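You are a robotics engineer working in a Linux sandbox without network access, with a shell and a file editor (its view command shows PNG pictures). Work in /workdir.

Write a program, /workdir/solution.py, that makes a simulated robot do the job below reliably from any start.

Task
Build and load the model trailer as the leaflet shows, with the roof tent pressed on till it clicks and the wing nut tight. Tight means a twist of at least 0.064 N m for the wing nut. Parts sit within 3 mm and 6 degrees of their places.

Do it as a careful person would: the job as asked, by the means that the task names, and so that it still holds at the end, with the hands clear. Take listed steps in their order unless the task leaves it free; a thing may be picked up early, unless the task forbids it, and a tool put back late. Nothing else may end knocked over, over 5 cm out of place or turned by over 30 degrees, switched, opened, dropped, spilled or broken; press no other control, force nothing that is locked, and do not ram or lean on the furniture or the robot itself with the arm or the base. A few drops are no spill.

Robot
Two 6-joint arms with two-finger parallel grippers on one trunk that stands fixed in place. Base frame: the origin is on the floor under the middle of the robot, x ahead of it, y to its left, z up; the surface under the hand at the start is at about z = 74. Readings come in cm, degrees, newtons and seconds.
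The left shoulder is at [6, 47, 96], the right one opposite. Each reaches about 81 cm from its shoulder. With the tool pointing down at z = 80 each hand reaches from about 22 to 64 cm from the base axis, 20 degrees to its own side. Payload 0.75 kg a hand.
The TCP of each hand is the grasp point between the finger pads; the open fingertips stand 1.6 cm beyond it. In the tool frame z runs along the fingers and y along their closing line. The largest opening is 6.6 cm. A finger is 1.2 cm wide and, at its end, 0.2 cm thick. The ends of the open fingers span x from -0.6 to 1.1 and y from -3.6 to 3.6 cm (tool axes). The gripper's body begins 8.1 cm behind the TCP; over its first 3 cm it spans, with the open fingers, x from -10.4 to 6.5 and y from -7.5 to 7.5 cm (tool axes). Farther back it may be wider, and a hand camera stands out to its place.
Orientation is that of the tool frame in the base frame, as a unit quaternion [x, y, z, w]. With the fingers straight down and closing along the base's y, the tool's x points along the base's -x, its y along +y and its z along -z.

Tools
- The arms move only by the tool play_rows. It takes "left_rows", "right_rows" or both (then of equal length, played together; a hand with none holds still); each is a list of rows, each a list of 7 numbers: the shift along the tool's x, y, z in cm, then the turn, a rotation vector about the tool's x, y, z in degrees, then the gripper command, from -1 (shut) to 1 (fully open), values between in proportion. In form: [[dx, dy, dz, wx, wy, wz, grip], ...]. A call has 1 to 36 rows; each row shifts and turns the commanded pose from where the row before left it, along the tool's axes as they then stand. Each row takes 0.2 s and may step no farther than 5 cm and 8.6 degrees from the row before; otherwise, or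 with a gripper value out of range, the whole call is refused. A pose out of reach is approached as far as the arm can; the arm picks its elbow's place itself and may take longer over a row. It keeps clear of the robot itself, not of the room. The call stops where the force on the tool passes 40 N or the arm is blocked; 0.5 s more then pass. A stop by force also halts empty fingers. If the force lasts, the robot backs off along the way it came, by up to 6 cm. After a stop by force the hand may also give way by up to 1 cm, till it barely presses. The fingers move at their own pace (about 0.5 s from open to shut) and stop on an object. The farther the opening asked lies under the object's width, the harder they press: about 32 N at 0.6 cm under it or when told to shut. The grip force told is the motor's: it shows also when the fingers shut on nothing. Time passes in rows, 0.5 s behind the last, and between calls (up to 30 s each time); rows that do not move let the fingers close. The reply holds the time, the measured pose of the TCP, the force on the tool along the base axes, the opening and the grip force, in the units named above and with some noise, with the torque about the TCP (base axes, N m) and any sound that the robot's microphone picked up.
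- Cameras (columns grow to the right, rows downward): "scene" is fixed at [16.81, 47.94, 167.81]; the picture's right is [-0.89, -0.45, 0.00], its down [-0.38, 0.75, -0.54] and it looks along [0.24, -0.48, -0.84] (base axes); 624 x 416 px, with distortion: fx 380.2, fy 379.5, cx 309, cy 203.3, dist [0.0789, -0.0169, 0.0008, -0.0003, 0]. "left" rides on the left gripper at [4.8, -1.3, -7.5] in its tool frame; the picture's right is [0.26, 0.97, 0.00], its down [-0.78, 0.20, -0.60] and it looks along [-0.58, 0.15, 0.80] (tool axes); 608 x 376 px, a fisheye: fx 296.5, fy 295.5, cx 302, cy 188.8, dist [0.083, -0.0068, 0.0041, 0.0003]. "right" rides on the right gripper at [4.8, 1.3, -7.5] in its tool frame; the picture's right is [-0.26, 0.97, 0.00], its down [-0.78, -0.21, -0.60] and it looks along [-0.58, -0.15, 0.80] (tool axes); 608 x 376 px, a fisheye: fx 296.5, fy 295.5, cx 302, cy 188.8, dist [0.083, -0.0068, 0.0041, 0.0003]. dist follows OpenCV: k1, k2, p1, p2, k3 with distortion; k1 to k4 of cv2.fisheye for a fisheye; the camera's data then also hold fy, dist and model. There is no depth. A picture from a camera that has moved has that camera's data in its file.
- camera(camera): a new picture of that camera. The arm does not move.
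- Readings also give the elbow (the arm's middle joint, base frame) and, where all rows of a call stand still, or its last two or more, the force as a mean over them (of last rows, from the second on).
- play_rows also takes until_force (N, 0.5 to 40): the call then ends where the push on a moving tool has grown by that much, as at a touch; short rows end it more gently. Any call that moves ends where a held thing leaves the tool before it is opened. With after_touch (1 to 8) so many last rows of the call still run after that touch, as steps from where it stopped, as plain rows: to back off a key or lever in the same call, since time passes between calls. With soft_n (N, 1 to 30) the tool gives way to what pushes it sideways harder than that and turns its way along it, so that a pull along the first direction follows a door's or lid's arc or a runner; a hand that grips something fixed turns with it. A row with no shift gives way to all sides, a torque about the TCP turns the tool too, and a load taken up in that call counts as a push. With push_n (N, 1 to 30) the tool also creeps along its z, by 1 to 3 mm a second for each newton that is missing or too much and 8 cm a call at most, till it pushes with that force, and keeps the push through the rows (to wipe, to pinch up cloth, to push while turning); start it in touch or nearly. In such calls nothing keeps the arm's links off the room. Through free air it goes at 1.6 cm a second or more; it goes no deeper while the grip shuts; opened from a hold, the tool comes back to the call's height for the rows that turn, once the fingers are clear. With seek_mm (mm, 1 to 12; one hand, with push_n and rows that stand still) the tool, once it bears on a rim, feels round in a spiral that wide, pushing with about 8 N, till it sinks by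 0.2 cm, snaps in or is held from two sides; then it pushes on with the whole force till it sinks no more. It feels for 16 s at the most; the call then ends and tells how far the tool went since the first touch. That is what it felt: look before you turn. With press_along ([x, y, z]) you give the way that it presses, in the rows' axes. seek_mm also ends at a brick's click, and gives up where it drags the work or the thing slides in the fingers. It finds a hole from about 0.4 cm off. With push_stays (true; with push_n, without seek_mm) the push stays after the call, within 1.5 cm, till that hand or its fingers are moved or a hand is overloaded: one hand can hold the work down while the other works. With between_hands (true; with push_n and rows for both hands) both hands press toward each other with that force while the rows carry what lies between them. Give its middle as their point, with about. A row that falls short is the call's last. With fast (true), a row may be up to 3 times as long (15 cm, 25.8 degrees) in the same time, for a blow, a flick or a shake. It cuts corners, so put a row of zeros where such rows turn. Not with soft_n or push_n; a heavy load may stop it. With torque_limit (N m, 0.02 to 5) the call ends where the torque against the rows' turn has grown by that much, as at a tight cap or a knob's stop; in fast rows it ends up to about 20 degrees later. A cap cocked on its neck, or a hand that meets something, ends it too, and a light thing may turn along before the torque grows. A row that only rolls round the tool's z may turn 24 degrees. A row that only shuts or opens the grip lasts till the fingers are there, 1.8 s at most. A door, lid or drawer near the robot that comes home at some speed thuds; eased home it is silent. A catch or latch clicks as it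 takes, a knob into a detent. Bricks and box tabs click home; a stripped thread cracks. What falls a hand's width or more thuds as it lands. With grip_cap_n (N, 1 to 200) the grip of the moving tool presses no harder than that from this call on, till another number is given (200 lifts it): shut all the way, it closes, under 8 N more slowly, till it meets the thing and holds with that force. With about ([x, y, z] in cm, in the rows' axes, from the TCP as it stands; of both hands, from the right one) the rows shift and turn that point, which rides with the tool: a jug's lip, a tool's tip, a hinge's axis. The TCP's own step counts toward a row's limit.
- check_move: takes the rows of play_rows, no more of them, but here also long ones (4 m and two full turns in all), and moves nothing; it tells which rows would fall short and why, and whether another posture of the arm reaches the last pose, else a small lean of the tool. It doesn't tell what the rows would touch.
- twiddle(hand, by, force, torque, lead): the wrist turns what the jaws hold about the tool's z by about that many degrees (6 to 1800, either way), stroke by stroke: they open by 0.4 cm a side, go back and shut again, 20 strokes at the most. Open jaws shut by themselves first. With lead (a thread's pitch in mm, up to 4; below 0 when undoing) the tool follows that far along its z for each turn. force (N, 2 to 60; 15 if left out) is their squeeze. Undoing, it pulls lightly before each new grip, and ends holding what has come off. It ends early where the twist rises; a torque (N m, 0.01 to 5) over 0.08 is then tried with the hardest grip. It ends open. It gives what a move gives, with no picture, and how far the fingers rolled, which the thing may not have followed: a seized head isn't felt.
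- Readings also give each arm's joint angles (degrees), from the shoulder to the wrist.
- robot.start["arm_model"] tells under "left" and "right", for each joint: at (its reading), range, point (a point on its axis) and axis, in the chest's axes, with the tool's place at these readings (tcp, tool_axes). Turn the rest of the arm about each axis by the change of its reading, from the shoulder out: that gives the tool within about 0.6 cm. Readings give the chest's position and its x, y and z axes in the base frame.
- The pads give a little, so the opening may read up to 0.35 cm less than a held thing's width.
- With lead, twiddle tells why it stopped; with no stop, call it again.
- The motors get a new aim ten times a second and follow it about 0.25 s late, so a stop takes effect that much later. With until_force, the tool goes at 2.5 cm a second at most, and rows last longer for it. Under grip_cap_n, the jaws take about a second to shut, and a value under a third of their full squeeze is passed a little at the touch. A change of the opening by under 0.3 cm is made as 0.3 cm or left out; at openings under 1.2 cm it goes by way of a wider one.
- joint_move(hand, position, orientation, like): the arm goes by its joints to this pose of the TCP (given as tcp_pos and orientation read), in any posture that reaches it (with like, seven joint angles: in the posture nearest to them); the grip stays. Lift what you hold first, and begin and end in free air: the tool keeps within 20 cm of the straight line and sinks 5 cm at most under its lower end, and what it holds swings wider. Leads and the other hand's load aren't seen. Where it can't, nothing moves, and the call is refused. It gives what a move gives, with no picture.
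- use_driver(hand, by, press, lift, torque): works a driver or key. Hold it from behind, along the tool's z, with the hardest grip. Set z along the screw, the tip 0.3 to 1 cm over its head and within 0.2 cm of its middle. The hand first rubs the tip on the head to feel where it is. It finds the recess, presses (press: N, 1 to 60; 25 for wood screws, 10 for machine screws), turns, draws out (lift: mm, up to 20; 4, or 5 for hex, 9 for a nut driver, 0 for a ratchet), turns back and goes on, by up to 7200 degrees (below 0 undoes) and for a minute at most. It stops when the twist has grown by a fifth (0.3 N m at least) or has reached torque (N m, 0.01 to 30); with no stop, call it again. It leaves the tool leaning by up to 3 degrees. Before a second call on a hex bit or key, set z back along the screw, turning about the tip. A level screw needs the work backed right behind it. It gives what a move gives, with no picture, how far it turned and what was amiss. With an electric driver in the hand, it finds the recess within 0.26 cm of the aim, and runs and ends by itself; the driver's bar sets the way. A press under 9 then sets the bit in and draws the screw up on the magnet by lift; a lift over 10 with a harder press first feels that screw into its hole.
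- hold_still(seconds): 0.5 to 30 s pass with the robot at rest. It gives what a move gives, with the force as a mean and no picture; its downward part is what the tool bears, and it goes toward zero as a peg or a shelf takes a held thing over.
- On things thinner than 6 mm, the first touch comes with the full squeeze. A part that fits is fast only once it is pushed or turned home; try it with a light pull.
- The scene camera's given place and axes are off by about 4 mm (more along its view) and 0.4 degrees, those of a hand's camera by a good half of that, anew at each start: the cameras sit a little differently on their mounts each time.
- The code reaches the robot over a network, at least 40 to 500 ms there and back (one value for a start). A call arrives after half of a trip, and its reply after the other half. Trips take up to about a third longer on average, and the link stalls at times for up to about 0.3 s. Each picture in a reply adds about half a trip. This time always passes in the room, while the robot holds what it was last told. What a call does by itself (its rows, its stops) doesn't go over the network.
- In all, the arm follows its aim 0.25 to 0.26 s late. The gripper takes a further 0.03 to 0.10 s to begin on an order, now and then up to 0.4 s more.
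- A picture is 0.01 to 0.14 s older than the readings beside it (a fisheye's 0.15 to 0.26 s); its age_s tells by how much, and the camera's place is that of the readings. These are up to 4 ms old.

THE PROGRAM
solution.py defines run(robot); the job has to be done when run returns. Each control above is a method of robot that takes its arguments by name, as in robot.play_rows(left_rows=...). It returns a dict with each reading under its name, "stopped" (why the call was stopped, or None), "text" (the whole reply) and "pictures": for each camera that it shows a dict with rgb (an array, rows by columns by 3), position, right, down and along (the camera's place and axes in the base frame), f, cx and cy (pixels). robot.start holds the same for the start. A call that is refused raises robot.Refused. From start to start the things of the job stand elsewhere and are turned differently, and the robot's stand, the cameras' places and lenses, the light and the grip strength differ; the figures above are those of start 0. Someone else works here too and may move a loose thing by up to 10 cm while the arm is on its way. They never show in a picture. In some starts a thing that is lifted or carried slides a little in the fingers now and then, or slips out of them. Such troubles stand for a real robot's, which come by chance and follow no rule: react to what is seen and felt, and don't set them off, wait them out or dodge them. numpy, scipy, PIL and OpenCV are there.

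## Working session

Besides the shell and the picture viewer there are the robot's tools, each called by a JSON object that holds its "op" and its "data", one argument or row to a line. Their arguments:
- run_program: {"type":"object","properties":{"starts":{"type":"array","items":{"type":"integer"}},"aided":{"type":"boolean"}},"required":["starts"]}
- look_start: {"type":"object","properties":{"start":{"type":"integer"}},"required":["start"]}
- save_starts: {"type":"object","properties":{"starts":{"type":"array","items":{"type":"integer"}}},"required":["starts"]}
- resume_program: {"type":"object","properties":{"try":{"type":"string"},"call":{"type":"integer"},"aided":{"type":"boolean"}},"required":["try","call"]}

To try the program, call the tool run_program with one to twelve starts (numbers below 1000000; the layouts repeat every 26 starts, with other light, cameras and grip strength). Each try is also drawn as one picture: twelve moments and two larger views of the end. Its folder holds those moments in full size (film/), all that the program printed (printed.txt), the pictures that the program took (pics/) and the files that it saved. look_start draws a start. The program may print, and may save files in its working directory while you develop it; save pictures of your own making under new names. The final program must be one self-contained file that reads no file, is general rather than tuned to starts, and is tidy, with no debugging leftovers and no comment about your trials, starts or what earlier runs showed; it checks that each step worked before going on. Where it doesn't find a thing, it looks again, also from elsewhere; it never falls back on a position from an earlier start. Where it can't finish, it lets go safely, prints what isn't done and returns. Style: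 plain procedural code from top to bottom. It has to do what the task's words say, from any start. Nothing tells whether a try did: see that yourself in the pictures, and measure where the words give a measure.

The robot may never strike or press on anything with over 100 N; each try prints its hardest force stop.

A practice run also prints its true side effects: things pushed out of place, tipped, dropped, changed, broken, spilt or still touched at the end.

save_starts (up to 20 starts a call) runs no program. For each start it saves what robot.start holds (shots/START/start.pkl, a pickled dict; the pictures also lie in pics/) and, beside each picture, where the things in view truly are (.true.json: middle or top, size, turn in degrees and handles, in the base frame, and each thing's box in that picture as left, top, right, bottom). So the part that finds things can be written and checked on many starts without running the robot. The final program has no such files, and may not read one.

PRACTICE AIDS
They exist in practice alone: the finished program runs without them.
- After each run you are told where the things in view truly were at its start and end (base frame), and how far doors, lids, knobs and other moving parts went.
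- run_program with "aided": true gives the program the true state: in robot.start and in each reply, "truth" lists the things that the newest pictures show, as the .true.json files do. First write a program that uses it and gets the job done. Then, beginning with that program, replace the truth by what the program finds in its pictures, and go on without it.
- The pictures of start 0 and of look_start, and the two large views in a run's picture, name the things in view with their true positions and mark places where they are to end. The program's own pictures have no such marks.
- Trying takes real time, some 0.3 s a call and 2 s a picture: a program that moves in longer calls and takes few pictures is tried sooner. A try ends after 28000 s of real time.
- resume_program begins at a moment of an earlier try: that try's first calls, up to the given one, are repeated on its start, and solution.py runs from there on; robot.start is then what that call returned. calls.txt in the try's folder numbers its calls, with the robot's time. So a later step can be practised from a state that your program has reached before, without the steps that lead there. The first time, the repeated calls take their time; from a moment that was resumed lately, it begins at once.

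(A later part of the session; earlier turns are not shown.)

```bash
cd /workdir/runs; awk '/CHECKPOINT 10 /,/DRAG/' 024_start116/trace.txt | grep -v "try\|comb" | cut -c1-170 | head -150
```

```text
[505] CHECKPOINT 10 time 953.10 real 1635.43
[505] stand 0 1.95 1.95
[505]   plan 2.03 [0] 0
[505] MOVE end 2 right True 0.56 lean 10.06 10.00 [-2.2   0.    3.37] [46.06 -0.71 81.01] 953.10
[507]    stock 0.71 456.33 [ 0.08 -0.01  0.09 -0.76 -0.42 -0.21]
[507]    sight end 2 0.82 49.14 [ 0.    0.02  0.   -0.03 -0.    0.09]
[510]    stock 0.72 367.95 [-0.02  0.03 -0.04  0.32  0.09  0.08]
[510]    sight end 2 0.69 44.08 [ 0.01  0.02  0.   -0.02  0.03  0.14]
[512]    in [ 0.06 -0.03 -0.    0.09  0.15 -0.07]
[513]    shut 0.49 0.56 32.90
[517]    load end 2 0.74 46.00 [ 0.    0.01  0.02 -1.38 -0.47 -0.52]
[517]    trailer 0.51 420.10 [ 0.16 -0.17  0.    0.48  0.38  0.37]
[517]     carrier 0.53 151.36 [ 0.02  0.03  0.03  0.44  0.17 -0.07]
[519]   POST 33 4.23 0.0016856077175109608 [-0.2  -0.75 -0.63] 13.39
[523]    load end 2 0.77 47.29 [ 0.01  0.01 -0.04  0.1   0.52 -0.22]
[523]    trailer 0.49 369.62 [-0.09 -0.04 -0.01 -0.34  0.11  0.05]
[523]   MISSED end 2 None
[527]    load end 2 0.82 49.99 [-0.01 -0.01  0.04 -0.13 -1.22 -0.07]
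[527]    trailer 0.49 354.21 [-0.05 -0.02 -0.02 -0.52 -0.12  0.27]
[527]   MISSED end 2 None
[532]    load end 2 0.73 45.35 [ 0.    0.01 -0.   -0.01  0.2  -0.13]
[532]    trailer 0.52 418.56 [-0.08 -0.04 -0.02  0.05 -0.11 -0.06]
[532]     carrier 0.54 139.31 [ 0.02  0.    0.02  0.19  0.12 -0.03]
[534]   POST 35 4.62 0.0 [-0.2  -0.75 -0.63] 13.39
[538]    load end 2 0.80 48.44 [ 0.01 -0.01 -0.01  0.25  0.69  0.23]
[538]    trailer 0.50 384.02 [-0.02 -0.02 -0.03 -0.4   0.    0.08]
[538]     carrier 0.48 121.30 [ 0.05 -0.    0.04  0.19  0.09  0.01]
[539]    trailer 0.55 448.49 [-0.22  0.03  0.05 -0.91 -0.8   0.26]
[539]     carrier 0.56 194.22 [-0.01  0.01 -0.04 -0.08 -0.14  0.03]
[539]    across False 0.76 74.28 [ 0.07 -0.02  0.17  0.07 -0.86 -0.24]
[539]   over 1.65 [ 0.31  0.    2.07  1.07 -1.77 -0.67]
[553]   ready 4 0.10 [ 0.02  0.1   1.48  0.18 -0.11 -0.21]
[554]   lowered 0.95 [ 0.06  0.2   1.16  0.39 -0.08  0.37] [-5.8, -8.2, 3.3]
[555]   lowered 0.40 [ 0.15  0.26  1.2   0.54 -0.52  0.25] [-3.4, -4.3, 8.9]
[556]    load end 2 0.84 51.87 [-0.09 -0.    0.12 -0.35 -1.22 -0.32]
[556]    trailer 0.51 350.35 [ 0.05  0.01  0.08 -0.64 -0.4   0.23]
[556]     carrier 0.42 96.23 [-0.02  0.01 -0.03 -0.15  0.13 -0.12]
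[557]    trailer 0.54 426.11 [-0.24  0.01 -0.04 -0.25 -0.29  0.11]
[557]     carrier 0.51 173.10 [-0.    0.02 -0.04 -0.08 -0.22  0.06]
[557]    across False 0.72 60.28 [ 0.08  0.03  0.16  0.38 -1.19 -0.1 ]
[557]   in? 0.32 1.23 [ 0.13  0.26  1.23  1.17 -0.1   0.2 ]
[557]   MISSED end 2 False
[561]    load end 2 0.77 47.44 [-0.06  0.02  0.12 -0.29 -0.64  0.04]
[561]    trailer 0.49 367.18 [ 0.01  0.03 -0.02 -0.   -0.01 -0.02]
[561]   MISSED end 2 None
[565]    load end 2 0.80 48.79 [-0.01 -0.    0.03 -0.03 -0.9  -0.16]
[565]    trailer 0.51 368.98 [ 0.01  0.01  0.07 -0.2  -0.25  0.06]
[565]     carrier 0.45 104.16 [ 0.01 -0.   -0.01 -0.04  0.03 -0.08]
[566]    trailer 0.53 426.41 [-0.25  0.   -0.11 -0.04 -0.11  0.08]
[566]     carrier 0.54 183.34 [-0.01  0.01 -0.04 -0.07 -0.2   0.06]
[566]    across False 0.77 66.66 [ 0.09 -0.01  0.17 -0.17 -1.86 -0.33]
[566]   over 1.65 [ 0.03 -0.11  1.29 -0.47 -0.57 -0.18]
[571]   ready 1 0.07 [ 0.07  0.02  1.54  0.09 -0.04 -0.21]
[572]   lowered 0.95 [-0.01 -0.06  0.73  0.05  0.25 -0.28] [-1.5, -1.2, 1.1]
[573]   lowered 0.40 [ 0.05 -0.05  0.25 -0.13  0.04 -0.12] [-1.5, -1.6, 1.5]
[574]   lowered -0.15 [ 0.07 -0.05  0.11 -0.14 -0.06 -0.05] [-2.5, -3.1, 1.6]
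[575]    load end 2 0.81 35.35 [-0.06  0.01  0.1   0.25 -1.06 -0.11]
[575]    trailer 0.45 291.26 [ 0.02  0.01 -0.02 -0.07 -0.03  0.14]
[575]   MISSED end 2 None
[577] INSERT FAILED
[581]    load end 2 0.72 45.87 [-0.02 -0.01  0.03 -0.4  -1.38 -0.08]
[583]    down [ 0.48 -0.24  0.97 -0.54 -0.77  0.04]
[587]   plan 2.09 [0] 0
[587] MOVE end 2 right True 0.56 lean 10.36 10.00 [-3.81  0.    3.51] [46.13 -0.88 81.01] 1092.60
[589]    stock 0.64 917.13 [-0.18 -0.03 -0.05  0.21  0.39 -0.07]
[589]    sight end 2 0.06 5.22 [-0.02  0.01 -0.   -0.02 -0.07 -0.07]
[595] SEARCH end 2 [ 37.38 -30.07  74.77] 0.66 [ 38.78 -30.14  76.19  77.43  73.16  67.48]
[595] DRAG end 2 [-0.94  0.34  0.  ] right
```

```bash
cd /workdir/dev; cat ov.py; python3 ov.py 024_start116 "[523,539,575,589]" 1.3 "None" 2 2>&1 | tail
```

```text
from st import *
import sys,lib
def fits_of(run):
    d,L=load_log(run);out=[]
    with open(d+'/fits.pkl','rb') as f:
        while True:
            try: out.append(pickle.load(f))
            except EOFError: break
    return d,L,out
def view_of(job,d,L,fit):
    p=with_pictures(d,fit['call'],L[fit['call']][2])['pictures'][fit['by']]
    v=make_view(p,fit['camera']);v['tool']=fit['tool'];v['by']=fit['by'];v['width']=fit['width']
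    v['hand']=[(job['gripper']['fingers'][s],fit['tool']@frame((0,s*fit['width']/2,0)),0.1) for s in SIDES]
    return v
if __name__=='__main__':
    run=sys.argv[1];d,L,F=fits_of(run);job=job_at(run,40);ims=[];sc=int(sys.argv[3]) if len(sys.argv)>3 else 3
    box=eval(sys.argv[4]) if len(sys.argv)>4 else (0,0,608,376)
    for c in eval(sys.argv[2]):
        fs=[f for f in F if f['call']==c];v=view_of(job,d,L,fs[0]);items=[]
        for t in job['things']: t['pose'],t['seat']=fs[-1]['things'][t['name']]
        for f in fs:
            if f['label']=='trailer': items.append((loaded_trailer(job),f['pose']))
            else: items.append((thing(job,f['label'].split(' ',1)[1])['shape'],f['pose'],(0,255,255)))
        im=draw(v,items,sc,others=[(i[0],i[1],-0.02) for i in items])
        ims.append(label(im[box[1]*sc:box[3]*sc,box[0]*sc:box[2]*sc].copy(),c))
    tile(ims,int(sys.argv[5]) if len(sys.argv)>5 else 1)
Traceback (most recent call last):
  File "/workdir/dev/ov.py", line 16, in <module>
    run=sys.argv[1];d,L,F=fits_of(run);job=job_at(run,40);ims=[];sc=int(sys.argv[3]) if len(sys.argv)>3 else 3
                                                                    ~~~^^^^^^^^^^^^^
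ValueError: invalid literal for int() with base 10: '1.3'
```

```bash
cd /workdir/dev; python3 ov.py 024_start116 "[523,539,575]" 2 "(0,0,608,300)" 1 2>&1 | tail
```

```text
(no output)
```

View /workdir/v/a.png

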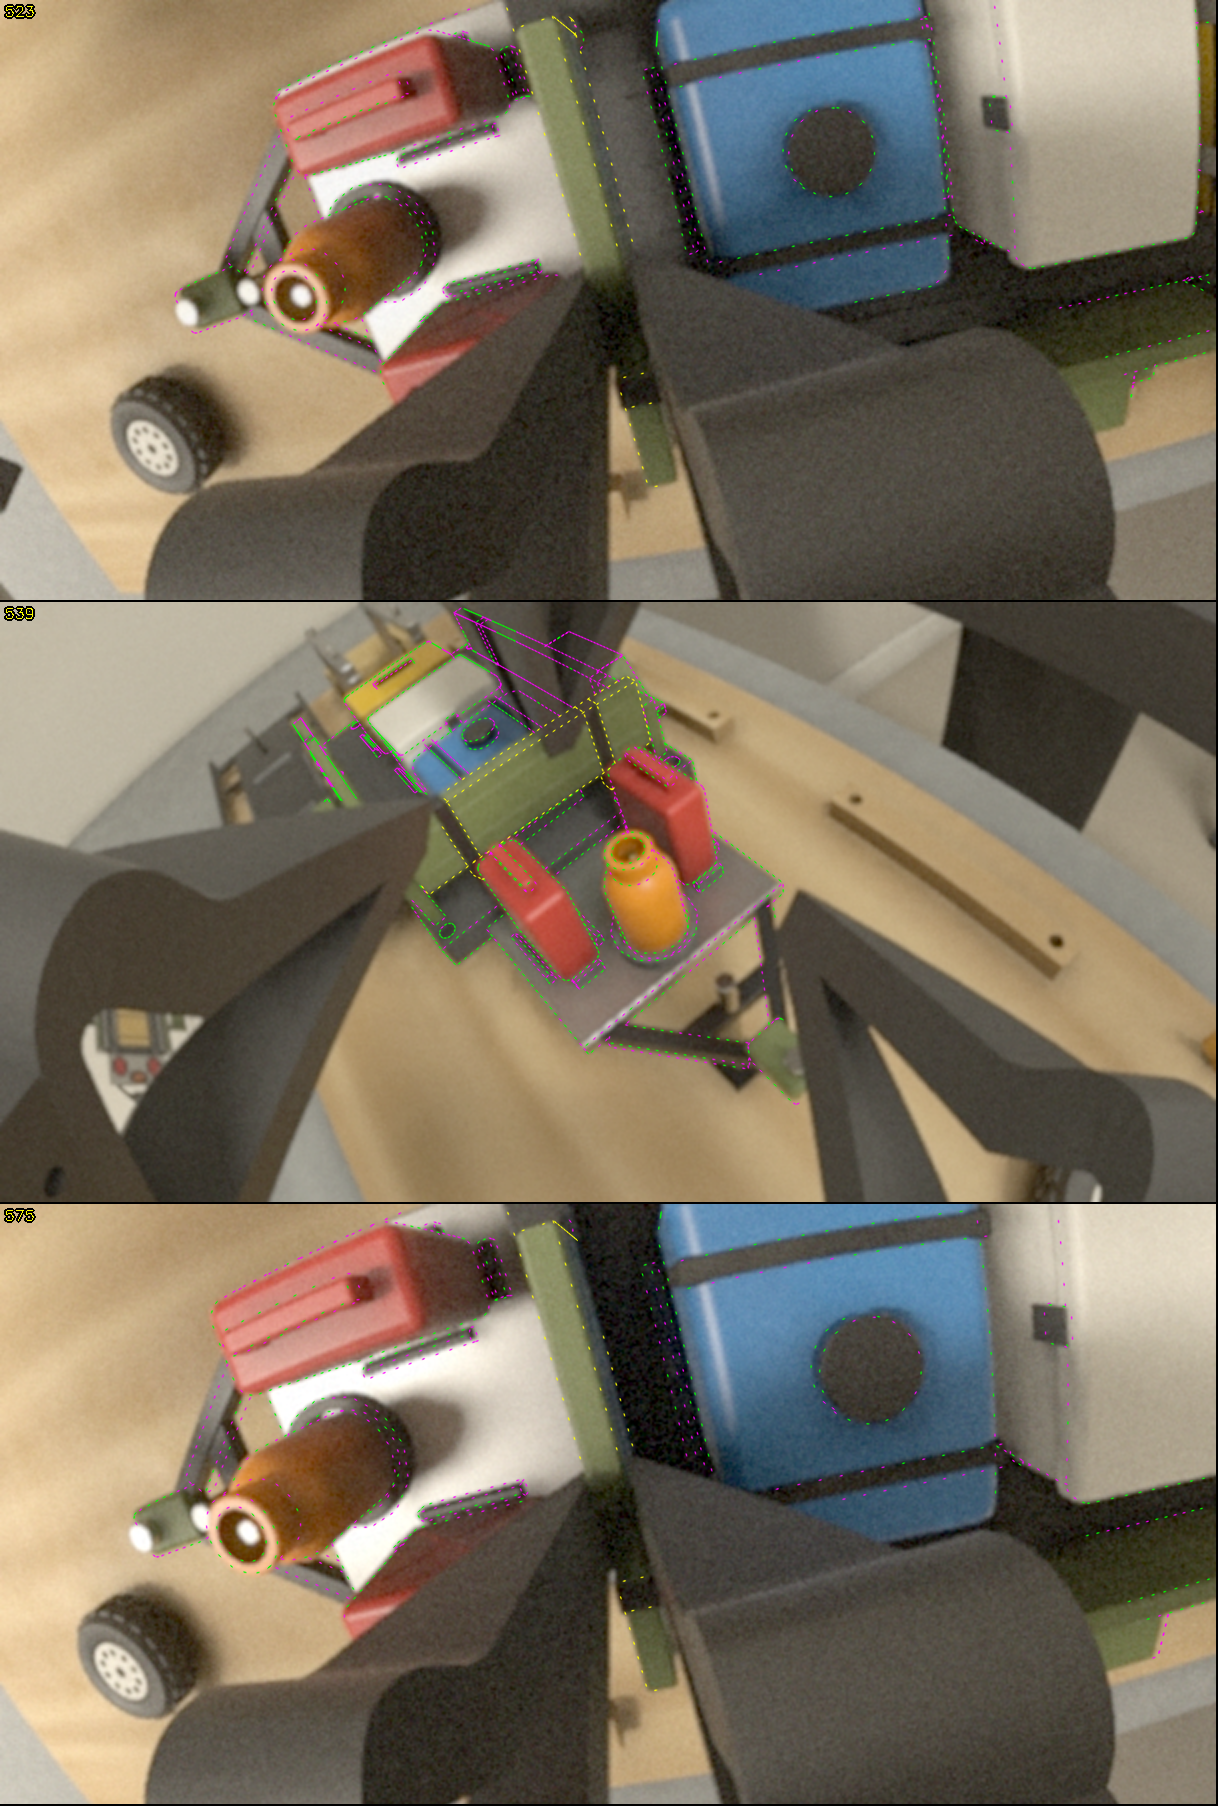

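```bash
cd /workdir/runs; awk '/CHECKPOINT 14 /,/SEARCH/' 024_start119/trace.txt | grep -v "try\|comb" | cut -c1-150 | head -250
```

```text
[1033] CHECKPOINT 14 time 1747.60 real 2833.54
[1033] stand (-6.4, -2.8, -10) 2.87 13.10
[1033] DRAW 0.48 15.49 [-0.26  0.41  0.    0.    0.   15.49] [-5.6  -0.5   2.82] 5.00
[1035]    trailer 0.72 747.02 [ 0.11 -0.05  0.06 -0.08  0.1   0.14]
[1035]     carrier 0.62 96.41 [ 0.02 -0.02 -0.    0.04 -0.02  0.07]
[1038]    trailer 0.72 592.87 [-0.03 -0.04  0.03 -0.02 -0.01 -0.09]
[1038]     carrier 0.61 73.24 [ 0.03 -0.01 -0.01 -0.06 -0.03  0.06]
[1040]    in [-0.   -0.07 -0.09  0.15  0.   -0.04]
[1041]    shut 0.49 0.56 29.20
[1042]   short [ 0.24  0.03  0.01 -0.54 -0.24  3.59] [-10.4, -11.8, 3.1]
[1043]   drawn [ 0.22 -0.26  0.03 -0.58 -0.21 -0.69] 0.70 [1.6, -1.2, -1.6]
[1049]    trailer 0.43 464.56 [-0.    0.77 -0.01  1.15 -0.88  9.46]
[1051]   large [(np.float64(0.65), 838), (np.float64(0.62), 807), (np.float64(0.4), 499)]
[1051] REFOUND TRAILER [-0.14  1.18  0.1   1.4   0.1  10.82]
[1051] DRAW 0.93 10.13 [ 0.09  0.92  0.12  0.8  -0.06 10.13] [-5.6  -0.5   2.82] 5.00
[1053]    trailer 0.71 728.51 [ 0.05 -0.12 -0.1  -0.98  0.13  0.08]
[1053]     carrier 0.63 98.66 [ 0.03 -0.03  0.    0.03 -0.01 -0.03]
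[1056]    trailer 0.71 582.08 [-0.08  0.01 -0.04 -0.15 -0.07  0.03]
[1056]     carrier 0.68 88.99 [ 0.04  0.    0.   -0.03 -0.03  0.06]
[1060]    in [-0.06 -0.08  0.17  0.19 -0.27  0.01]
[1061]    shut 0.49 0.56 28.50
[1062]   short [ 0.26  0.1   0.05  0.2  -0.42  3.02] [7.8, 5.0, -0.2]
[1063]   drawn [ 0.23 -0.17  0.1  -0.1  -0.62 -0.11] 0.67 [7.4, 3.4, -0.1]
[1069]    trailer 0.60 579.37 [-0.1   0.9  -0.05  0.93  0.58 10.  ]
[1069]     carrier 0.68 107.27 [ 0.    0.07 -0.    0.03  0.04 -0.05]
[1069] DRAW 0.80 9.85 [0.13 0.79 0.05 0.8  0.01 9.85] [-5.6  -0.5   2.82] 5.00
[1071]    trailer 0.69 702.18 [-0.04  0.01 -0.04 -0.9   0.06  0.01]
[1071]     carrier 0.59 95.96 [ 0.01 -0.01  0.    0.03  0.   -0.15]
[1074]    trailer 0.70 572.69 [-0.02  0.    0.02 -0.26 -0.08  0.21]
[1074]     carrier 0.59 72.66 [ 0.03 -0.01  0.   -0.02 -0.01  0.01]
[1076]    in [-0.02  0.07 -0.07  0.08  0.21  0.1 ]
[1077]    shut 0.49 0.56 28.80
[1078]   short [ 0.13  0.13  0.06 -0.4  -0.36  3.12] [2.3, 0.2, -2.7]
[1079]   drawn [ 0.05 -0.14  0.09 -0.46 -0.3  -0.05] 0.67 [-0.4, -3.1, -2.6]
[1085]    trailer 0.66 680.67 [ 0.    0.92 -0.02  1.47  0.04  9.43]
[1085]     carrier 0.65 107.48 [ 0.01  0.03  0.    0.05  0.02 -0.12]
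[1085] DRAW 0.81 9.27 [ 0.06  0.8   0.07  1.03 -0.2   9.27] [-5.6  -0.5   2.82] 5.00
[1087]    trailer 0.69 728.08 [-0.03  0.04 -0.06 -1.13  0.17  0.13]
[1087]     carrier 0.64 87.01 [ 0.03 -0.02  0.    0.03 -0.   -0.04]
[1090]    trailer 0.72 582.05 [-0.06 -0.04  0.05 -0.19 -0.04 -0.06]
[1090]     carrier 0.64 78.41 [ 0.05 -0.01 -0.01  0.02 -0.   -0.07]
[1092]    in [ 0.03  0.01 -0.01  0.08  0.12 -0.03]
[1093]    shut 0.49 0.56 29.10
[1094]   short [ 0.07  0.19  0.03 -0.33 -0.37  3.41] [9.7, 5.6, -0.3]
[1095]   drawn [ 0.06 -0.12  0.05 -0.41 -0.5   0.1 ] 0.64 [9.0, 6.3, 0.6]
[1101]    trailer 0.68 664.90 [-0.05  0.96 -0.01  0.49  0.25  9.32]
[1101]     carrier 0.58 70.52 [ 0.02 -0.04  0.    0.01  0.02 -0.14]
[1101]   plan 0.76 [0] 0
[1101] MOVE rack 1 right True 0.45 lean 4.91 5.00 [-5.07 -2.7   2.02] [54.79 -9.95 88.25] 1853.80
[1103]    stock 0.83 560.78 [-0.03  0.13  0.05  0.68 -0.13 -0.02]
[1103]    sight rack 1 0.77 308.29 [ 0.   -0.01 -0.01  0.13 -0.03  0.13]
[1106]    stock 0.90 514.80 [-0.01 -0.04  0.01 -0.09  0.11 -0.15]
[1106]    sight rack 1 0.91 318.39 [ 0.   -0.02 -0.02  0.02 -0.23  0.13]
[1109]    in [ 0.01  0.1  -0.01 -0.16  0.06 -0.11]
[1110]    shut 0.41 0.45 28.70
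[1113]    load rack 1 0.84 256.43 [-0.09  0.02  0.11 -0.46 -0.09 -0.5 ]
[1113]    trailer 0.72 175.84 [-0.01  0.05 -0.04 -0.07 -0.41  0.5 ]
[1113]     carrier 0.00 0.00 [0. 0. 0. 0. 0. 0.]
[1115]   POST 40 1.76 0.0 [ 0.16 -0.61 -0.78] 13.75
[1119]    load rack 1 0.87 263.83 [-0.01  0.    0.01 -0.03  0.06 -0.01]
[1119]    trailer 0.83 178.07 [ 0.   -0.09  0.05  0.21  0.15 -0.44]
[1119]     carrier 0.83 9.62 [ 0.   -0.01  0.    0.   -0.01 -0.01]
[1120]    trailer 0.62 534.92 [ 0.03 -0.11  0.07 -0.19 -0.48  0.02]
[1120]     carrier 0.57 22.72 [ 0.01  0.01 -0.01 -0.02  0.07 -0.04]
[1120]    across False 0.58 441.03 [-0.   -0.    0.01 -0.5   1.1  -0.39]
[1120]   over 1.45 [-0.09  0.07  1.34 -0.89  1.22 -0.08]
[1125]   ready 1 0.05 [ 0.05  0.    1.3   0.15 -0.13 -0.06]
[1126]   lowered 0.82 [ 0.07  0.04  1.13  0.34 -0.21 -0.12] [1.8, 0.8, 1.5]
[1127]   lowered 0.33 [ 0.02  0.01  0.65  0.31 -0.19 -0.16] [2.3, 1.0, 1.6]
[1128]   lowered -0.15 [-0.03 -0.04  0.21  0.3  -0.22 -0.04] [2.9, 2.5, 4.8]
[1129]    load rack 1 0.85 260.69 [-0.05  0.01  0.15 -1.25  0.48 -0.5 ]
[1129]    trailer 0.78 168.42 [ 0.01  0.01  0.01  0.23  0.25 -0.02]
[1129]     carrier 0.87 6.82 [ 0.   -0.02  0.02 -0.06 -0.03 -0.06]
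[1130]    trailer 0.61 548.94 [ 0.04 -0.12  0.08 -0.36 -0.51  0.16]
[1130]     carrier 0.45 21.79 [ 0.03 -0.03  0.05 -0.08 -0.02  0.02]
[1130]    across False 0.60 452.32 [ 0.04 -0.07  0.   -0.72  1.15 -0.54]
[1130]   in? 0.10 0.24 [-0.03 -0.08  0.16 -0.11 -0.58 -0.12]
[1136]    trailer 0.70 239.32 [ 0.02  0.11 -0.01 -0.09 -0.14  0.08]
[1136]     carrier 0.78 17.67 [-0.03 -0.1   0.08  0.45 -0.14  0.01]
[1136]    sight rack 1 0.71 291.94 [ 0.01  0.19 -0.1   0.32  0.29  0.23]
[1136]    sight rack 1 0.72 295.18 [-0.    0.1  -0.   -0.09 -0.56  0.06]
[1136]   seated? 0.72 0.11 [-0.    0.1  -0.   -0.09 -0.56  0.06]
[1136] CHECKPOINT 15 time 1913.80 real 3082.86
[1136]   plan 4.95 [2, 0] 0
[1136] MOVE wheel 1 left False 5.66 lean 18.93 20.00 [0.21 0.8  2.19] [44.08 -1.66 74.68] 1913.80
[1139]    sight wheel 1 0.70 67.61 [-0.01 -0.13  0.23  0.18  1.    0.01]
[1142]    sight wheel 1 0.75 74.89 [ 0.   -0.01  0.   -0.07 -0.17  0.  ]
[1144]    in [-0.09  0.02  0.06 -0.23 -0.22 -0.15]
[1145]    shut 5.39 5.66 28.70
[1148]    load wheel 1 0.72 65.20 [ 0.01  0.01 -0.01  0.22  1.7   0.09]
[1150]    down [-0.22 -0.22  0.26 -0.42  0.63  0.02]
[1154]   plan 1.28 [0] 0
[1154] MOVE wheel 1 right True 5.66 lean 15.00 15.00 [0.   0.73 2.26] [ 54.65 -15.21  88.67] 1955.20
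[1157]    sight wheel 1 0.68 65.40 [-0.32 -0.35  0.17 -0.6   1.23  0.  ]
[1160]    sight wheel 1 0.71 70.96 [ 0.01  0.03  0.06  0.08 -0.25  0.  ]
[1163]    in [ 0.01 -0.    0.13 -0.23 -0.1  -0.03]
[1164]    shut 5.57 5.66 29.10
[1167]    load wheel 1 0.77 74.32 [-0.04  0.04  0.02 -1.36 -0.77 -0.36]
[1167]    trailer 0.72 637.51 [ 0.09 -0.    0.14  0.17 -0.43 -0.16]
[1167]     carrier 0.79 392.62 [-0.02  0.01  0.    0.1   0.09 -0.03]
[1170]    load wheel 1 0.74 71.00 [ 0.08  0.    0.02 -0.3   3.44 -0.16]
[1170]    trailer 0.72 628.18 [-0.03 -0.03  0.01 -0.12 -0.04  0.09]
[1170]     carrier 0.80 406.03 [-0.02  0.01  0.    0.08  0.14  0.01]
[1170]   over 3.48 [ 0.03 -0.02  3.61 -3.3   0.28 -0.12]
[1178]   ready 2 0.07 [ 0.03  0.05  3.35 -0.17  0.15  0.04]
[1179]   lowered 2.84 [ 0.14  0.03  3.   -0.25 -0.16  0.12] [4.2, 4.2, 7.0]
[1180]   lowered 2.35 [ 0.39 -0.04  3.02 -0.75 -0.52  0.36] [4.4, 3.0, 10.9]
[1180]   MISSED wheel 1 False
[1183]   POST 22 4.85 0.00011419890603138544 [-0.   -0.97 -0.26] 13.75
[1185]    load wheel 1 0.72 71.01 [ 0.   -0.01  0.01  0.5   0.23  0.1 ]
[1185]    trailer 0.65 556.21 [ 0.07  0.02 -0.01 -0.04 -0.04  0.03]
[1185]     carrier 0.72 362.98 [-0.01  0.01  0.    0.1   0.06 -0.07]
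[1186]    trailer 0.59 357.30 [-0.13 -0.16 -0.15 -0.44 -0.01  0.38]
[1186]     carrier 0.62 272.16 [-0.    0.01  0.01 -0.03 -0.02 -0.04]
[1186]    across True 0.97 37.80 [-0.16  0.1   0.01  2.91 -1.7   0.01]
[1186]   over 3.48 [-0.16  0.14  3.5   2.61 -2.09  0.11]
[1193]   ready 2 0.07 [ 0.04  0.04  3.32  0.09  0.12 -0.1 ]
[1194]   lowered 2.84 [ 0.19 -0.02  3.03 -0.15 -0.22  0.09] [5.0, 5.0, 10.0]
[1195]   lowered 2.35 [ 0.33 -0.07  3.03 -0.81 -0.53  0.43] [4.4, 4.7, 10.2]
[1195]   MISSED wheel 1 False
[1198]    load wheel 1 0.65 61.37 [ 0.02 -0.13  0.01 -3.44  1.05 -0.91]
[1198]    trailer 0.67 591.03 [ 0.02  0.06  0.01 -0.11  0.51  0.19]
[1198]     carrier 0.74 374.52 [ 0.01  0.02  0.    0.16 -0.05  0.03]
[1199]    trailer 0.60 373.61 [-0.04 -0.16 -0.13 -0.51 -0.36  0.13]
[1199]     carrier 0.63 273.77 [ 0.02 -0.03 -0.01 -0.04 -0.12  0.09]
[1199]    across False 0.87 34.97 [ 0.   -0.01  0.    1.29 -3.31  0.01]
[1199]   over 3.48 [-0.01  0.07  3.5  -0.19  0.42 -0.18]
[1207]   ready 2 0.04 [ 0.   -0.01  3.45 -0.22 -0.11  0.17]
[1208]   lowered 2.84 [ 0.02 -0.07  3.02 -0.08 -0.05 -0.  ] [-7.9, -5.6, 2.3]
[1209]   lowered 2.35 [ 0.28 -0.12  3.03 -0.65 -0.26  0.01] [3.7, 4.1, 11.5]
[1209]   MISSED wheel 1 False
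[1213]    load wheel 1 0.74 72.97 [ 0.03 -0.09 -0.01 -1.2   2.86 -0.33]
[1213]    trailer 0.68 610.50 [-0.02 -0.05  0.01 -0.13  0.13 -0.1 ]
[1213]     carrier 0.76 393.91 [ 0.01  0.02  0.    0.16 -0.04  0.01]
[1214]    trailer 0.64 385.39 [-0.07 -0.15 -0.14 -0.46 -0.31  0.17]
[1214]     carrier 0.65 287.27 [ 0.02 -0.    0.    0.02 -0.17  0.05]
[1214]    across False 0.90 35.82 [-0.02  0.02  0.03  1.87 -1.73  0.01]
[1214]   over 3.48 [ 0.15 -0.04  3.52 -1.02 -0.7   0.16]
[1219]   ready 1 0.01 [ 0.02  0.01  3.34  0.06 -0.17 -0.01]
[1220]   lowered 2.84 [ 0.05 -0.03  2.99 -0.41  0.12 -0.01] [10.2, 7.7, 1.2]
[1221]   lowered 2.35 [ 0.12 -0.01  2.47 -0.24 -0.03 -0.02] [1.5, 0.5, 2.3]
[1222]    load wheel 1 0.73 72.86 [-0.   -0.03  0.02 -2.03  1.62 -0.49]
[1222]    trailer 0.62 576.12 [-0.02  0.09  0.01 -0.16  0.07  0.14]
[1222]     carrier 0.75 408.39 [ 0.01  0.02  0.    0.06 -0.06  0.  ]
[1223]    trailer 0.61 356.24 [-0.05 -0.12 -0.12 -0.28 -0.36  0.03]
[1223]     carrier 0.64 272.35 [ 0.03 -0.    0.    0.02 -0.22  0.09]
[1223]    across True 0.95 37.85 [-0.15  0.07 -0.06  3.23 -1.09  0.01]
[1223]   over 2.35 [-0.15  0.04  2.38  1.37  0.87 -0.2 ]
[1228]   ready 1 0.04 [ 0.02  0.04  2.44  0.06 -0.03 -0.31]
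[1229]   lowered 1.73 [ 0.04 -0.07  1.87 -0.19 -0.12 -0.11] [-7.2, -7.3, 2.3]
[1230]   lowered 1.26 [ 0.24 -0.12  1.9  -0.47 -0.35  0.07] [3.6, 2.8, 11.9]
[1231]    load wheel 1 0.70 69.61 [ 0.03 -0.15 -0.07 -1.63  2.83 -0.47]
[1231]    trailer 0.64 635.98 [ 0.02  0.41  0.03  0.16  0.35 -0.11]
[1231]     carrier 0.76 419.98 [ 0.02  0.01 -0.   -0.03 -0.14 -0.04]
[1232]    trailer 0.57 328.60 [-0.05 -0.17 -0.18 -0.57 -0.35  0.13]
[1232]     carrier 0.67 263.38 [ 0.05 -0.   -0.    0.05 -0.27  0.14]
[1232]    across False 0.87 35.52 [-0.01  0.02 -0.05  1.69 -2.08  0.01]
[1232]   in? 0.10 1.99 [-0.03 -0.09  1.91 -1.81 -0.6   0.25]
[1232]   MISSED wheel 1 False
[1236]   POST 21 5.86 0.06897824572366462 [ 0.68 -0.68 -0.26] 13.45
[1239]    load wheel 1 0.71 68.22 [-0.02 -0.06 -0.02 -1.16  0.76 -0.3 ]
[1239]    trailer 0.63 585.34 [-0.09 -0.05 -0.02 -0.07  0.33  0.05]
[1239]     carrier 0.78 417.08 [ 0.03  0.    0.   -0.01 -0.21 -0.02]
[1240]    trailer 0.50 767.84 [-0.31 -0.36  0.14  0.11 -0.99  0.35]
[1240]     carrier 0.44 303.42 [ 0.09  0.09 -0.02  0.01 -0.05  0.08]
[1240]    across True 0.79 39.88 [ 0.25 -0.37 -0.04  1.89  0.7   0.  ]
[1240]   over 2.35 [ 0.29 -0.37  2.32  1.25  1.91 -0.36]
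[1248]   ready 2 0.04 [ 0.03 -0.    2.39 -0.16 -0.05  0.13]
[1249]   lowered 1.73 [-0.03 -0.13  1.89 -0.18 -0.35 -0.05] [3.3, 1.4, 3.6]
[1250]   lowered 1.26 [ 0.07 -0.13  1.59 -0.19 -0.43 -0.1 ] [2.8, -0.6, 3.1]
[1251]   lowered 0.79 [ 0.08 -0.17  1.11 -0.3  -0.44 -0.06] [3.7, 2.0, 4.1]
[1252]   lowered 0.32 [ 0.12 -0.23  0.76 -0.35 -0.52 -0.08] [3.9, 0.7, 6.7]
[1253]   lowered -0.15 [ 0.25 -0.25  0.64 -0.76 -0.63  0.21] [4.1, 3.2, 11.2]
[1254]    load wheel 1 0.69 62.35 [-0.88  0.02  0.51  3.24  3.16  0.78]
[1254]    trailer 0.66 684.99 [-0.02 -0.06 -0.03 -0.28 -1.12 -0.17]
[1254]     carrier 0.78 450.73 [-0.03  0.02  0.    0.12  0.22  0.  ]
[1255]    trailer 0.49 690.38 [-0.23 -0.39  0.02 -0.07  0.06  0.23]
[1255]   in? 0.41 0.19 [ 0.32  0.22 -0.05 -3.02 -4.14  0.39]
[1255]   MISSED wheel 1 False
[1259]    load wheel 1 0.64 61.60 [-0.01  0.01  0.01 -0.47 -0.31 -0.11]
[1259]    trailer 0.34 327.74 [ 0.1  -0.09 -0.19 -0.51  0.13  0.05]
[1259]   MISSED wheel 1 None
[1263]    load wheel 1 0.70 66.98 [-0.01 -0.    0.01 -0.44  0.08 -0.1 ]
[1263]    trailer 0.28 282.86 [ 0.12 -0.36 -0.22 -0.38  0.27  0.26]
[1263]   MISSED wheel 1 None
[1265] INSERT FAILED
[1268]    load wheel 1 0.26 25.82 [-0.51  0.03  0.11  0.85 -1.39  0.18]
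[1270]    down [ 1.19 -0.76  2.91 -2.29 -2.81  0.25]
[1274]   plan 1.66 [0] 0
[1274] MOVE wheel 1 right True 5.66 lean 25.77 25.00 [0.24 0.88 2.12] [ 54.68 -14.72  88.67] 2143.50
[1276]    sight wheel 1 0.18 17.47 [ 0.75 -0.62  0.01  1.4   0.45  0.03]
[1282] SEARCH wheel 1 [44.4  -1.97 74.68] 0.44 [ 47.46  -1.43  77.49  71.67 -60.87 -54.01]
```

```bash
cd /workdir/runs; cat 02[34]_start*/trace.txt | grep -E "^\[[0-9]+\]    trailer" | awk '{print $3, $4}' | python3 -c "
import sys,numpy as np
a=np.loadtxt(sys.stdin);print(len(a));print(np.histogram(a[:,0],np.arange(0.2,0.95,0.05)))"; grep -E "^\[[0-9]+\]    trailer 0\.[0-4]" 02[0-4]_start*/trace.txt | cut -c1-130 | head -60
```

```text
3507
(array([   0,    2,    1,    3,    1,    7,   63,  222,  548,  991, 1034,
        451,  166,   17]), array([0.2 , 0.25, 0.3 , 0.35, 0.4 , 0.45, 0.5 , 0.55, 0.6 , 0.65, 0.7 ,
       0.75, 0.8 , 0.85, 0.9 ]))
020_start52/trace.txt:[379]    trailer 0.49 143.33 [ 0.01 -0.01  0.18 -1.3   0.15  0.04]
023_start104/trace.txt:[660]    trailer 0.00 0.00 [0. 0. 0. 0. 0. 0.]
023_start111/trace.txt:[551]    trailer 0.35 264.75 [ 0.07  0.1  -0.06  0.04 -0.28  1.39]
023_start111/trace.txt:[555]    trailer 0.35 265.02 [ 0.09 -0.13 -0.02  0.18 -0.36  1.38]
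023_start111/trace.txt:[926]    trailer 0.38 469.23 [ 0.19  0.06 -0.09  0.09  0.38 -0.09]
023_start111/trace.txt:[953]    trailer 0.29 377.96 [ 0.17 -0.12  0.23 -0.67 -0.22 -0.18]
024_start116/trace.txt:[523]    trailer 0.49 369.62 [-0.09 -0.04 -0.01 -0.34  0.11  0.05]
024_start116/trace.txt:[527]    trailer 0.49 354.21 [-0.05 -0.02 -0.02 -0.52 -0.12  0.27]
024_start116/trace.txt:[561]    trailer 0.49 367.18 [ 0.01  0.03 -0.02 -0.   -0.01 -0.02]
024_start116/trace.txt:[575]    trailer 0.45 291.26 [ 0.02  0.01 -0.02 -0.07 -0.03  0.14]
024_start119/trace.txt:[1049]    trailer 0.43 464.56 [-0.    0.77 -0.01  1.15 -0.88  9.46]
024_start119/trace.txt:[1255]    trailer 0.49 690.38 [-0.23 -0.39  0.02 -0.07  0.06  0.23]
024_start119/trace.txt:[1259]    trailer 0.34 327.74 [ 0.1  -0.09 -0.19 -0.51  0.13  0.05]
024_start119/trace.txt:[1263]    trailer 0.28 282.86 [ 0.12 -0.36 -0.22 -0.38  0.27  0.26]
024_start123/trace.txt:[966]    trailer 0.49 495.08 [ 0.21 -0.33 -0.   -0.38 -0.21  0.22]
024_start123/trace.txt:[971]    trailer 0.49 504.46 [ 0.18 -0.46 -0.07 -0.59 -0.05  0.31]
```

```bash
cd /workdir/runs; awk '/CHECKPOINT 7 /,/CHECKPOINT 8 /' 024_start120/trace.txt | grep -E "MOVE|over|ready|lowered|in\?|POST|across|seated|load" | cut -c1-150 | head -130
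```

```text
[469] MOVE bottle 1 left True 2.16 lean 35.09 35.00 [-0.12  0.44  2.54] [51.31  1.15 80.47] 847.20
[480]    load bottle 1 0.85 53.95 [ 0.12  0.   -0.39  1.06  1.09 -0.73]
[483]    load bottle 1 0.75 48.33 [ 0.01 -0.01  0.    0.14  0.87 -0.08]
[483]   over 1.10 [-0.08  0.03  0.67  1.22  0.41 -0.27]
[488]   ready 1 0.07 [-0.04  0.06  0.86  0.02 -0.21 -0.2 ]
[489]   lowered 0.58 [ 0.03  0.    0.78 -0.06 -0.07 -0.01] [-9.9, 6.8, 1.2]
[490]   lowered 0.22 [ 0.07  0.01  0.7  -0.07 -0.2  -0.16] [0.3, 0.9, 5.9]
[491]    load bottle 1 0.85 54.81 [-0.   -0.01 -0.01  0.13 -0.59 -0.12]
[491]   in? 0.07 0.73 [ 0.07  0.01  0.71 -0.77 -0.25 -0.17]
[494]   POST 63 5.51 0.023298318084694396 [-0.31  0.55 -0.78] 13.27
[497]    load bottle 1 0.86 55.19 [ 0.    0.   -0.   -0.15  0.03  0.11]
[498]    across True 0.62 26.05 [-0.03 -0.13 -0.05 -0.61  0.37 -0.  ]
[498]   over 1.10 [ 0.02 -0.02  1.04 -0.33  0.26  0.25]
[509]   ready 3 0.03 [ 0.02 -0.02  1.05 -0.09 -0.17 -0.08]
[510]   lowered 0.58 [ 0.    0.01  0.73 -0.02 -0.12 -0.2 ] [1.4, -1.0, 3.4]
[511]   lowered 0.22 [ 0.04 -0.03  0.61 -0.19 -0.07  0.11] [-5.9, 6.5, 4.9]
[512]   lowered -0.15 [ 0.07 -0.06  0.58 -0.8   0.    0.18] [0.3, 2.2, 11.9]
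[513]    load bottle 1 0.81 52.17 [ 0.05  0.05 -0.09 -0.4   0.39  0.31]
[514]    across False 0.54 22.48 [ 0.02 -0.11 -0.08 -0.58 -0.63  0.  ]
[514]   in? 0.08 0.59 [ 0.07 -0.02  0.56 -0.73 -1.17  0.22]
[518]    load bottle 1 0.87 55.25 [ 0.04  0.02 -0.12  0.14  0.56 -0.08]
[519]    across False 0.59 24.68 [ 0.01 -0.1  -0.07 -0.12 -0.37  0.  ]
[519]   over 1.10 [ 0.12  0.1   1.01  0.46 -0.07 -0.01]
[524]   ready 1 0.09 [ 0.08  0.03  0.95  0.16 -0.23  0.12]
[525]   lowered 0.58 [ 0.05  0.01  0.75  0.14 -0.06  0.16] [-0.6, -0.1, 2.2]
[526]   lowered 0.22 [ 0.15 -0.02  0.63 -0.06 -0.34  0.22] [2.6, -0.9, 2.4]
[527]   lowered -0.15 [ 0.2  -0.09  0.64 -0.3  -0.48  0.28] [-1.6, 1.7, 6.5]
[528]    load bottle 1 0.82 52.96 [ 0.04  0.01 -0.11  0.32  0.9  -0.21]
[529]    across True 0.58 24.09 [ 0.04 -0.19 -0.03 -1.52 -0.23 -0.01]
[529]   in? 0.30 0.72 [ 0.24 -0.17  0.71 -1.04 -0.27  0.3 ]
[533]    load bottle 1 0.82 52.93 [ 0.12  0.01 -0.13 -0.2   0.93  0.17]
[534]    across False 0.63 26.52 [ 0.   -0.1  -0.05 -0.12 -0.62  0.  ]
[534]   over 1.10 [ 0.07  0.12  1.12  0.81 -0.67 -0.19]
[545]   ready 3 0.04 [-0.04  0.01  1.06  0.04 -0.17 -0.21]
[546]   lowered 0.58 [ 0.06  0.05  1.01 -0.14 -0.21  0.1 ] [-6.4, 4.5, 1.0]
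[547]   lowered 0.22 [ 0.23  0.    0.91 -0.31 -0.84  0.01] [2.1, -1.9, 2.6]
[548]    load bottle 1 0.83 52.71 [ 0.05  0.03 -0.09  0.43  0.94 -0.29]
[549]    across False 0.54 22.47 [ 0.02 -0.12 -0.08 -0.58 -0.38  0.  ]
[549]   in? 0.22 0.92 [ 0.21  0.    0.91 -0.18 -0.52  0.2 ]
[553]   POST 63 5.81 0.0 [ 0.31  0.55 -0.78] 13.27
[557]    load bottle 1 0.88 56.50 [ 0.05  0.02 -0.12  0.13  1.18 -0.07]
[558]    across False 0.63 28.35 [ 0.08 -0.06 -0.01 -0.18 -0.53  0.  ]
[558]   over 1.10 [-0.06  0.15  0.85  1.28  0.19 -0.02]
[566]   ready 2 0.08 [-0.07 -0.01  0.69 -0.11  0.45  0.46]
[567]   lowered 0.58 [-0.06  0.01  0.68  0.05  0.1   0.06] [-1.3, 1.5, 1.0]
[568]   lowered 0.22 [ 0.   -0.    0.6   0.04 -0.19 -0.1 ] [-4.8, 4.5, 3.4]
[569]   lowered -0.15 [ 0.04 -0.    0.58 -0.12 -0.1   0.01] [-9.0, 7.7, 6.0]
[570]    load bottle 1 0.83 52.57 [ 0.04 -0.05 -0.04  0.34  0.1  -0.25]
[571]    across False 0.64 28.81 [ 0.11 -0.12 -0.04 -0.68 -0.65  0.  ]
[571]   in? 0.09 0.58 [ 0.08 -0.04  0.56 -0.86 -0.5   0.25]
[575]    load bottle 1 0.83 52.75 [ 0.09 -0.06 -0.12  0.25  0.34 -0.18]
[576]    across False 0.62 28.64 [ 0.07 -0.08 -0.07  0.66 -0.91  0.01]
[576]   over 1.10 [ 0.13  0.1   1.31  0.67 -0.57 -0.03]
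[581]   ready 1 0.04 [ 0.03 -0.01  0.99  0.02 -0.41 -0.16]
[582]   lowered 0.58 [-0.06  0.07  0.56 -0.02  0.26  0.06] [-9.0, 7.4, 1.7]
[583]   lowered 0.22 [ 0.15 -0.02  0.56 -0.27 -0.09  0.27] [-9.5, 7.9, 6.0]
[584]   lowered -0.15 [ 0.19 -0.04  0.58 -0.55 -0.16  0.17] [-2.6, 4.1, 8.6]
[585]    load bottle 1 0.85 53.97 [ 0.03 -0.04 -0.11  0.93 -0.47 -0.69]
[586]    across False 0.63 27.68 [ 0.08 -0.1  -0.05 -0.61 -1.16  0.01]
[586]   in? 0.17 0.64 [ 0.14 -0.09  0.62 -1.54 -0.22  0.42]
[590]    load bottle 1 0.88 55.55 [ 0.07 -0.04 -0.11  0.83  1.52 -0.59]
[591]    across False 0.61 27.18 [ 0.06 -0.07 -0.04 -0.07 -0.96  0.01]
[591]   over 1.10 [0.15 0.14 1.14 0.88 0.27 0.35]
[593]   ready 0 0.03 [-0.02  0.02  0.98  0.24  0.19 -0.15]
[594]   lowered 0.58 [ 0.03 -0.19  0.82 -0.4  -0.17 -0.29] [0.1, -0.1, 1.7]
[595]   lowered 0.22 [ 0.15 -0.2   0.65 -0.73 -0.17  0.48] [5.8, -2.9, 6.6]
[596]   lowered -0.15 [ 0.19 -0.22  0.65 -0.88 -0.47  0.26] [4.9, -2.6, 8.4]
[597]    load bottle 1 0.80 50.42 [ 0.03 -0.03 -0.08  0.6  -0.28 -0.45]
[598]    across False 0.61 27.72 [ 0.11 -0.13 -0.05 -0.58 -0.67  0.01]
[598]   in? 0.28 0.70 [ 0.06 -0.27  0.66 -2.11 -0.84  0.36]
[602]    load bottle 1 0.85 53.59 [ 0.08 -0.06 -0.12  0.43  0.75 -0.31]
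[603]    across False 0.65 29.93 [ 0.07 -0.07 -0.04 -0.12 -1.27  0.01]
[603]   over 1.10 [ 0.08  0.07  1.2   0.63 -0.29 -0.03]
[616]   ready 4 0.04 [-0.04  0.    0.93 -0.02  0.29 -0.04]
[617]   lowered 0.58 [-0.04 -0.02  0.63 -0.18 -0.16 -0.22] [4.0, -2.3, 1.3]
[618]   lowered 0.22 [-0.02 -0.02  0.47 -0.2   0.04  0.06] [-9.4, 6.7, 0.6]
[619]   lowered -0.15 [ 0.1  -0.04  0.37 -0.04 -0.23 -0.09] [-9.3, 8.9, 4.4]
[620]    load bottle 1 0.74 46.75 [-0.03 -0.02 -0.03  0.83 -0.6  -0.6 ]
[621]    across False 0.57 24.95 [ 0.09 -0.08 -0.04 -0.03 -0.74  0.  ]
[621]   in? 0.13 0.37 [ 0.1   0.07  0.35 -0.92 -0.32  0.09]
[625]    load bottle 1 0.87 55.27 [ 0.12 -0.07 -0.14  0.62  0.97 -0.44]
[626]    across False 0.61 28.37 [ 0.08 -0.07 -0.04  0.17 -0.28  0.  ]
[626]   over 1.10 [-0.03  0.06  1.08  0.84  0.8  -0.07]
[634]   ready 2 0.09 [-0.08  0.01  1.12 -0.03  0.02 -0.24]
[635]   lowered 0.58 [-0.02 -0.03  0.87 -0.27  0.23  0.22] [-8.8, 5.2, 0.9]
[636]   lowered 0.22 [ 0.1  -0.05  0.66 -0.41  0.04  0.38] [-9.3, 7.7, 4.5]
[637]   lowered -0.15 [ 0.29 -0.13  0.67 -0.63 -0.6   0.46] [1.8, -0.5, 9.2]
[638]    load bottle 1 0.85 53.55 [ 0.06 -0.05 -0.1   0.46  0.38 -0.33]
[639]    across False 0.65 28.74 [ 0.07 -0.09 -0.04 -0.22 -1.    0.01]
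[639]   in? 0.38 0.73 [ 0.28 -0.25  0.71 -0.47 -0.68  0.56]
[643]    load bottle 1 0.83 52.40 [ 0.05 -0.03 -0.09  0.61  0.26 -0.44]
[644]    across False 0.66 30.22 [ 0.06 -0.06 -0.03  0.28 -0.7   0.  ]
[644]   over 1.10 [ 0.06 -0.07  1.12  0.23 -0.38 -0.03]
[652]   ready 2 0.03 [-0.02  0.02  1.04 -0.06 -0.04 -0.  ]
[653]   lowered 0.58 [-0.05  0.05  0.52  0.12  0.09 -0.03] [-1.8, 2.4, 2.4]
[654]   lowered 0.22 [ 0.01  0.01  0.34  0.09 -0.13 -0.09] [-7.3, 5.3, 2.6]
[655]   lowered -0.15 [ 0.04 -0.01  0.34 -0.14 -0.12  0.05] [-0.3, 2.8, 8.3]
[656]    load bottle 1 0.76 48.27 [ 0.02 -0.02 -0.06  0.41 -0.06 -0.3 ]
[657]    across False 0.65 28.76 [ 0.08 -0.08 -0.03 -0.04 -0.57  0.  ]
[657]   in? 0.06 0.37 [ 0.06  0.03  0.36 -0.37 -0.38  0.02]
[661]   POST 60 6.10 0.0 [ 0.97  0.   -0.26] 13.27
[665]    load bottle 1 0.81 51.42 [ 0.07 -0.05 -0.1   0.41  0.2  -0.3 ]
[666]    across False 0.72 11.83 [-0.01  0.05  0.01 -0.46 -0.33  0.  ]
[666]   over 1.10 [ 0.02 -0.06  1.48 -0.71  0.05 -0.37]
[668]   ready 0 0.06 [-0.05  0.02  0.94 -0.14  0.16  0.38]
[669]   lowered 0.58 [-0.15  0.13  0.68  0.38  0.34  0.  ] [-9.0, 7.5, 1.4]
[670]   lowered 0.22 [-0.01  0.09  0.4   0.37  0.26  0.09] [-13.9, 12.2, 5.5]
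[671]   lowered -0.15 [ 0.05  0.09  0.38  0.04 -0.1  -0.3 ] [-4.6, 5.6, 10.3]
[672]    load bottle 1 0.73 47.56 [-0.03 -0.01  0.04  0.29  0.62 -0.2 ]
[673]    across False 0.54 7.37 [ 0.01  0.02  0.19  0.1   0.34 -0.  ]
[673]   in? 0.14 0.38 [-0.03  0.14  0.37  0.62  0.14 -0.27]
[677]    load bottle 1 0.86 55.38 [-0.04  0.    0.03  0.   -0.3  -0.01]
[678]    across True 0.73 9.61 [ 0.09 -0.07  0.03 -2.21  0.7  -0.01]
[678]   over 1.10 [-0.03  0.09  0.55  0.39  0.35 -0.53]
[689]   ready 3 0.03 [-0.    0.03  0.8   0.1  -0.33 -0.24]
[690]   lowered 0.58 [ 0.02  0.04  0.8   0.04 -0.25  0.1 ] [-8.9, 6.8, 0.9]
[691]   lowered 0.22 [ 0.05  0.02  0.76  0.03 -0.27  0.11] [-8.9, 6.5, 1.8]
[692]    load bottle 1 0.88 55.59 [ 0.02 -0.   -0.02  0.1   0.07 -0.07]
[693]    across True 0.80 11.08 [-0.03 -0.21 -0.12 -2.26 -2.76  0.03]
[693]   in? 0.27 0.72 [ 0.26 -0.04  0.65 -2.24 -2.44  0.34]
[698]    load bottle 1 0.80 50.71 [ 0.02  0.11 -0.15  1.67  2.19 -1.15]
[704] MOVE bottle 1 left True 2.16 lean 24.36 25.00 [-0.47  0.81  2.26] [51.32  1.08 80.47] 1142.50
[715]    load bottle 1 0.83 45.24 [ 0.07 -0.04 -0.06  0.33 -0.25  0.15]
[718]    load bottle 1 0.76 40.18 [ 0.03 -0.01 -0.05  0.04  0.24  0.02]
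[718]   over 1.10 [-0.01  0.14  0.95  0.1   0.02  0.11]
[732]   ready 4 0.06 [-0.07  0.02  0.71  0.31  0.14 -0.1 ]
[733]   lowered 0.58 [-0.06  0.03  0.74  0.31  0.11 -0.09] [-3.4, 3.0, -2.8]
[734]   lowered 0.22 [ 0.08  0.07  0.55 -0.14 -0.28 -0.18] [-4.7, 2.8, 1.7]
[735]   lowered -0.15 [ 0.1   0.07  0.13 -0.27 -0.32  0.07] [2.6, -2.7, 1.9]
[736]    load bottle 1 0.77 41.44 [ 0.03  0.02  0.04 -0.05  0.74 -0.01]
```

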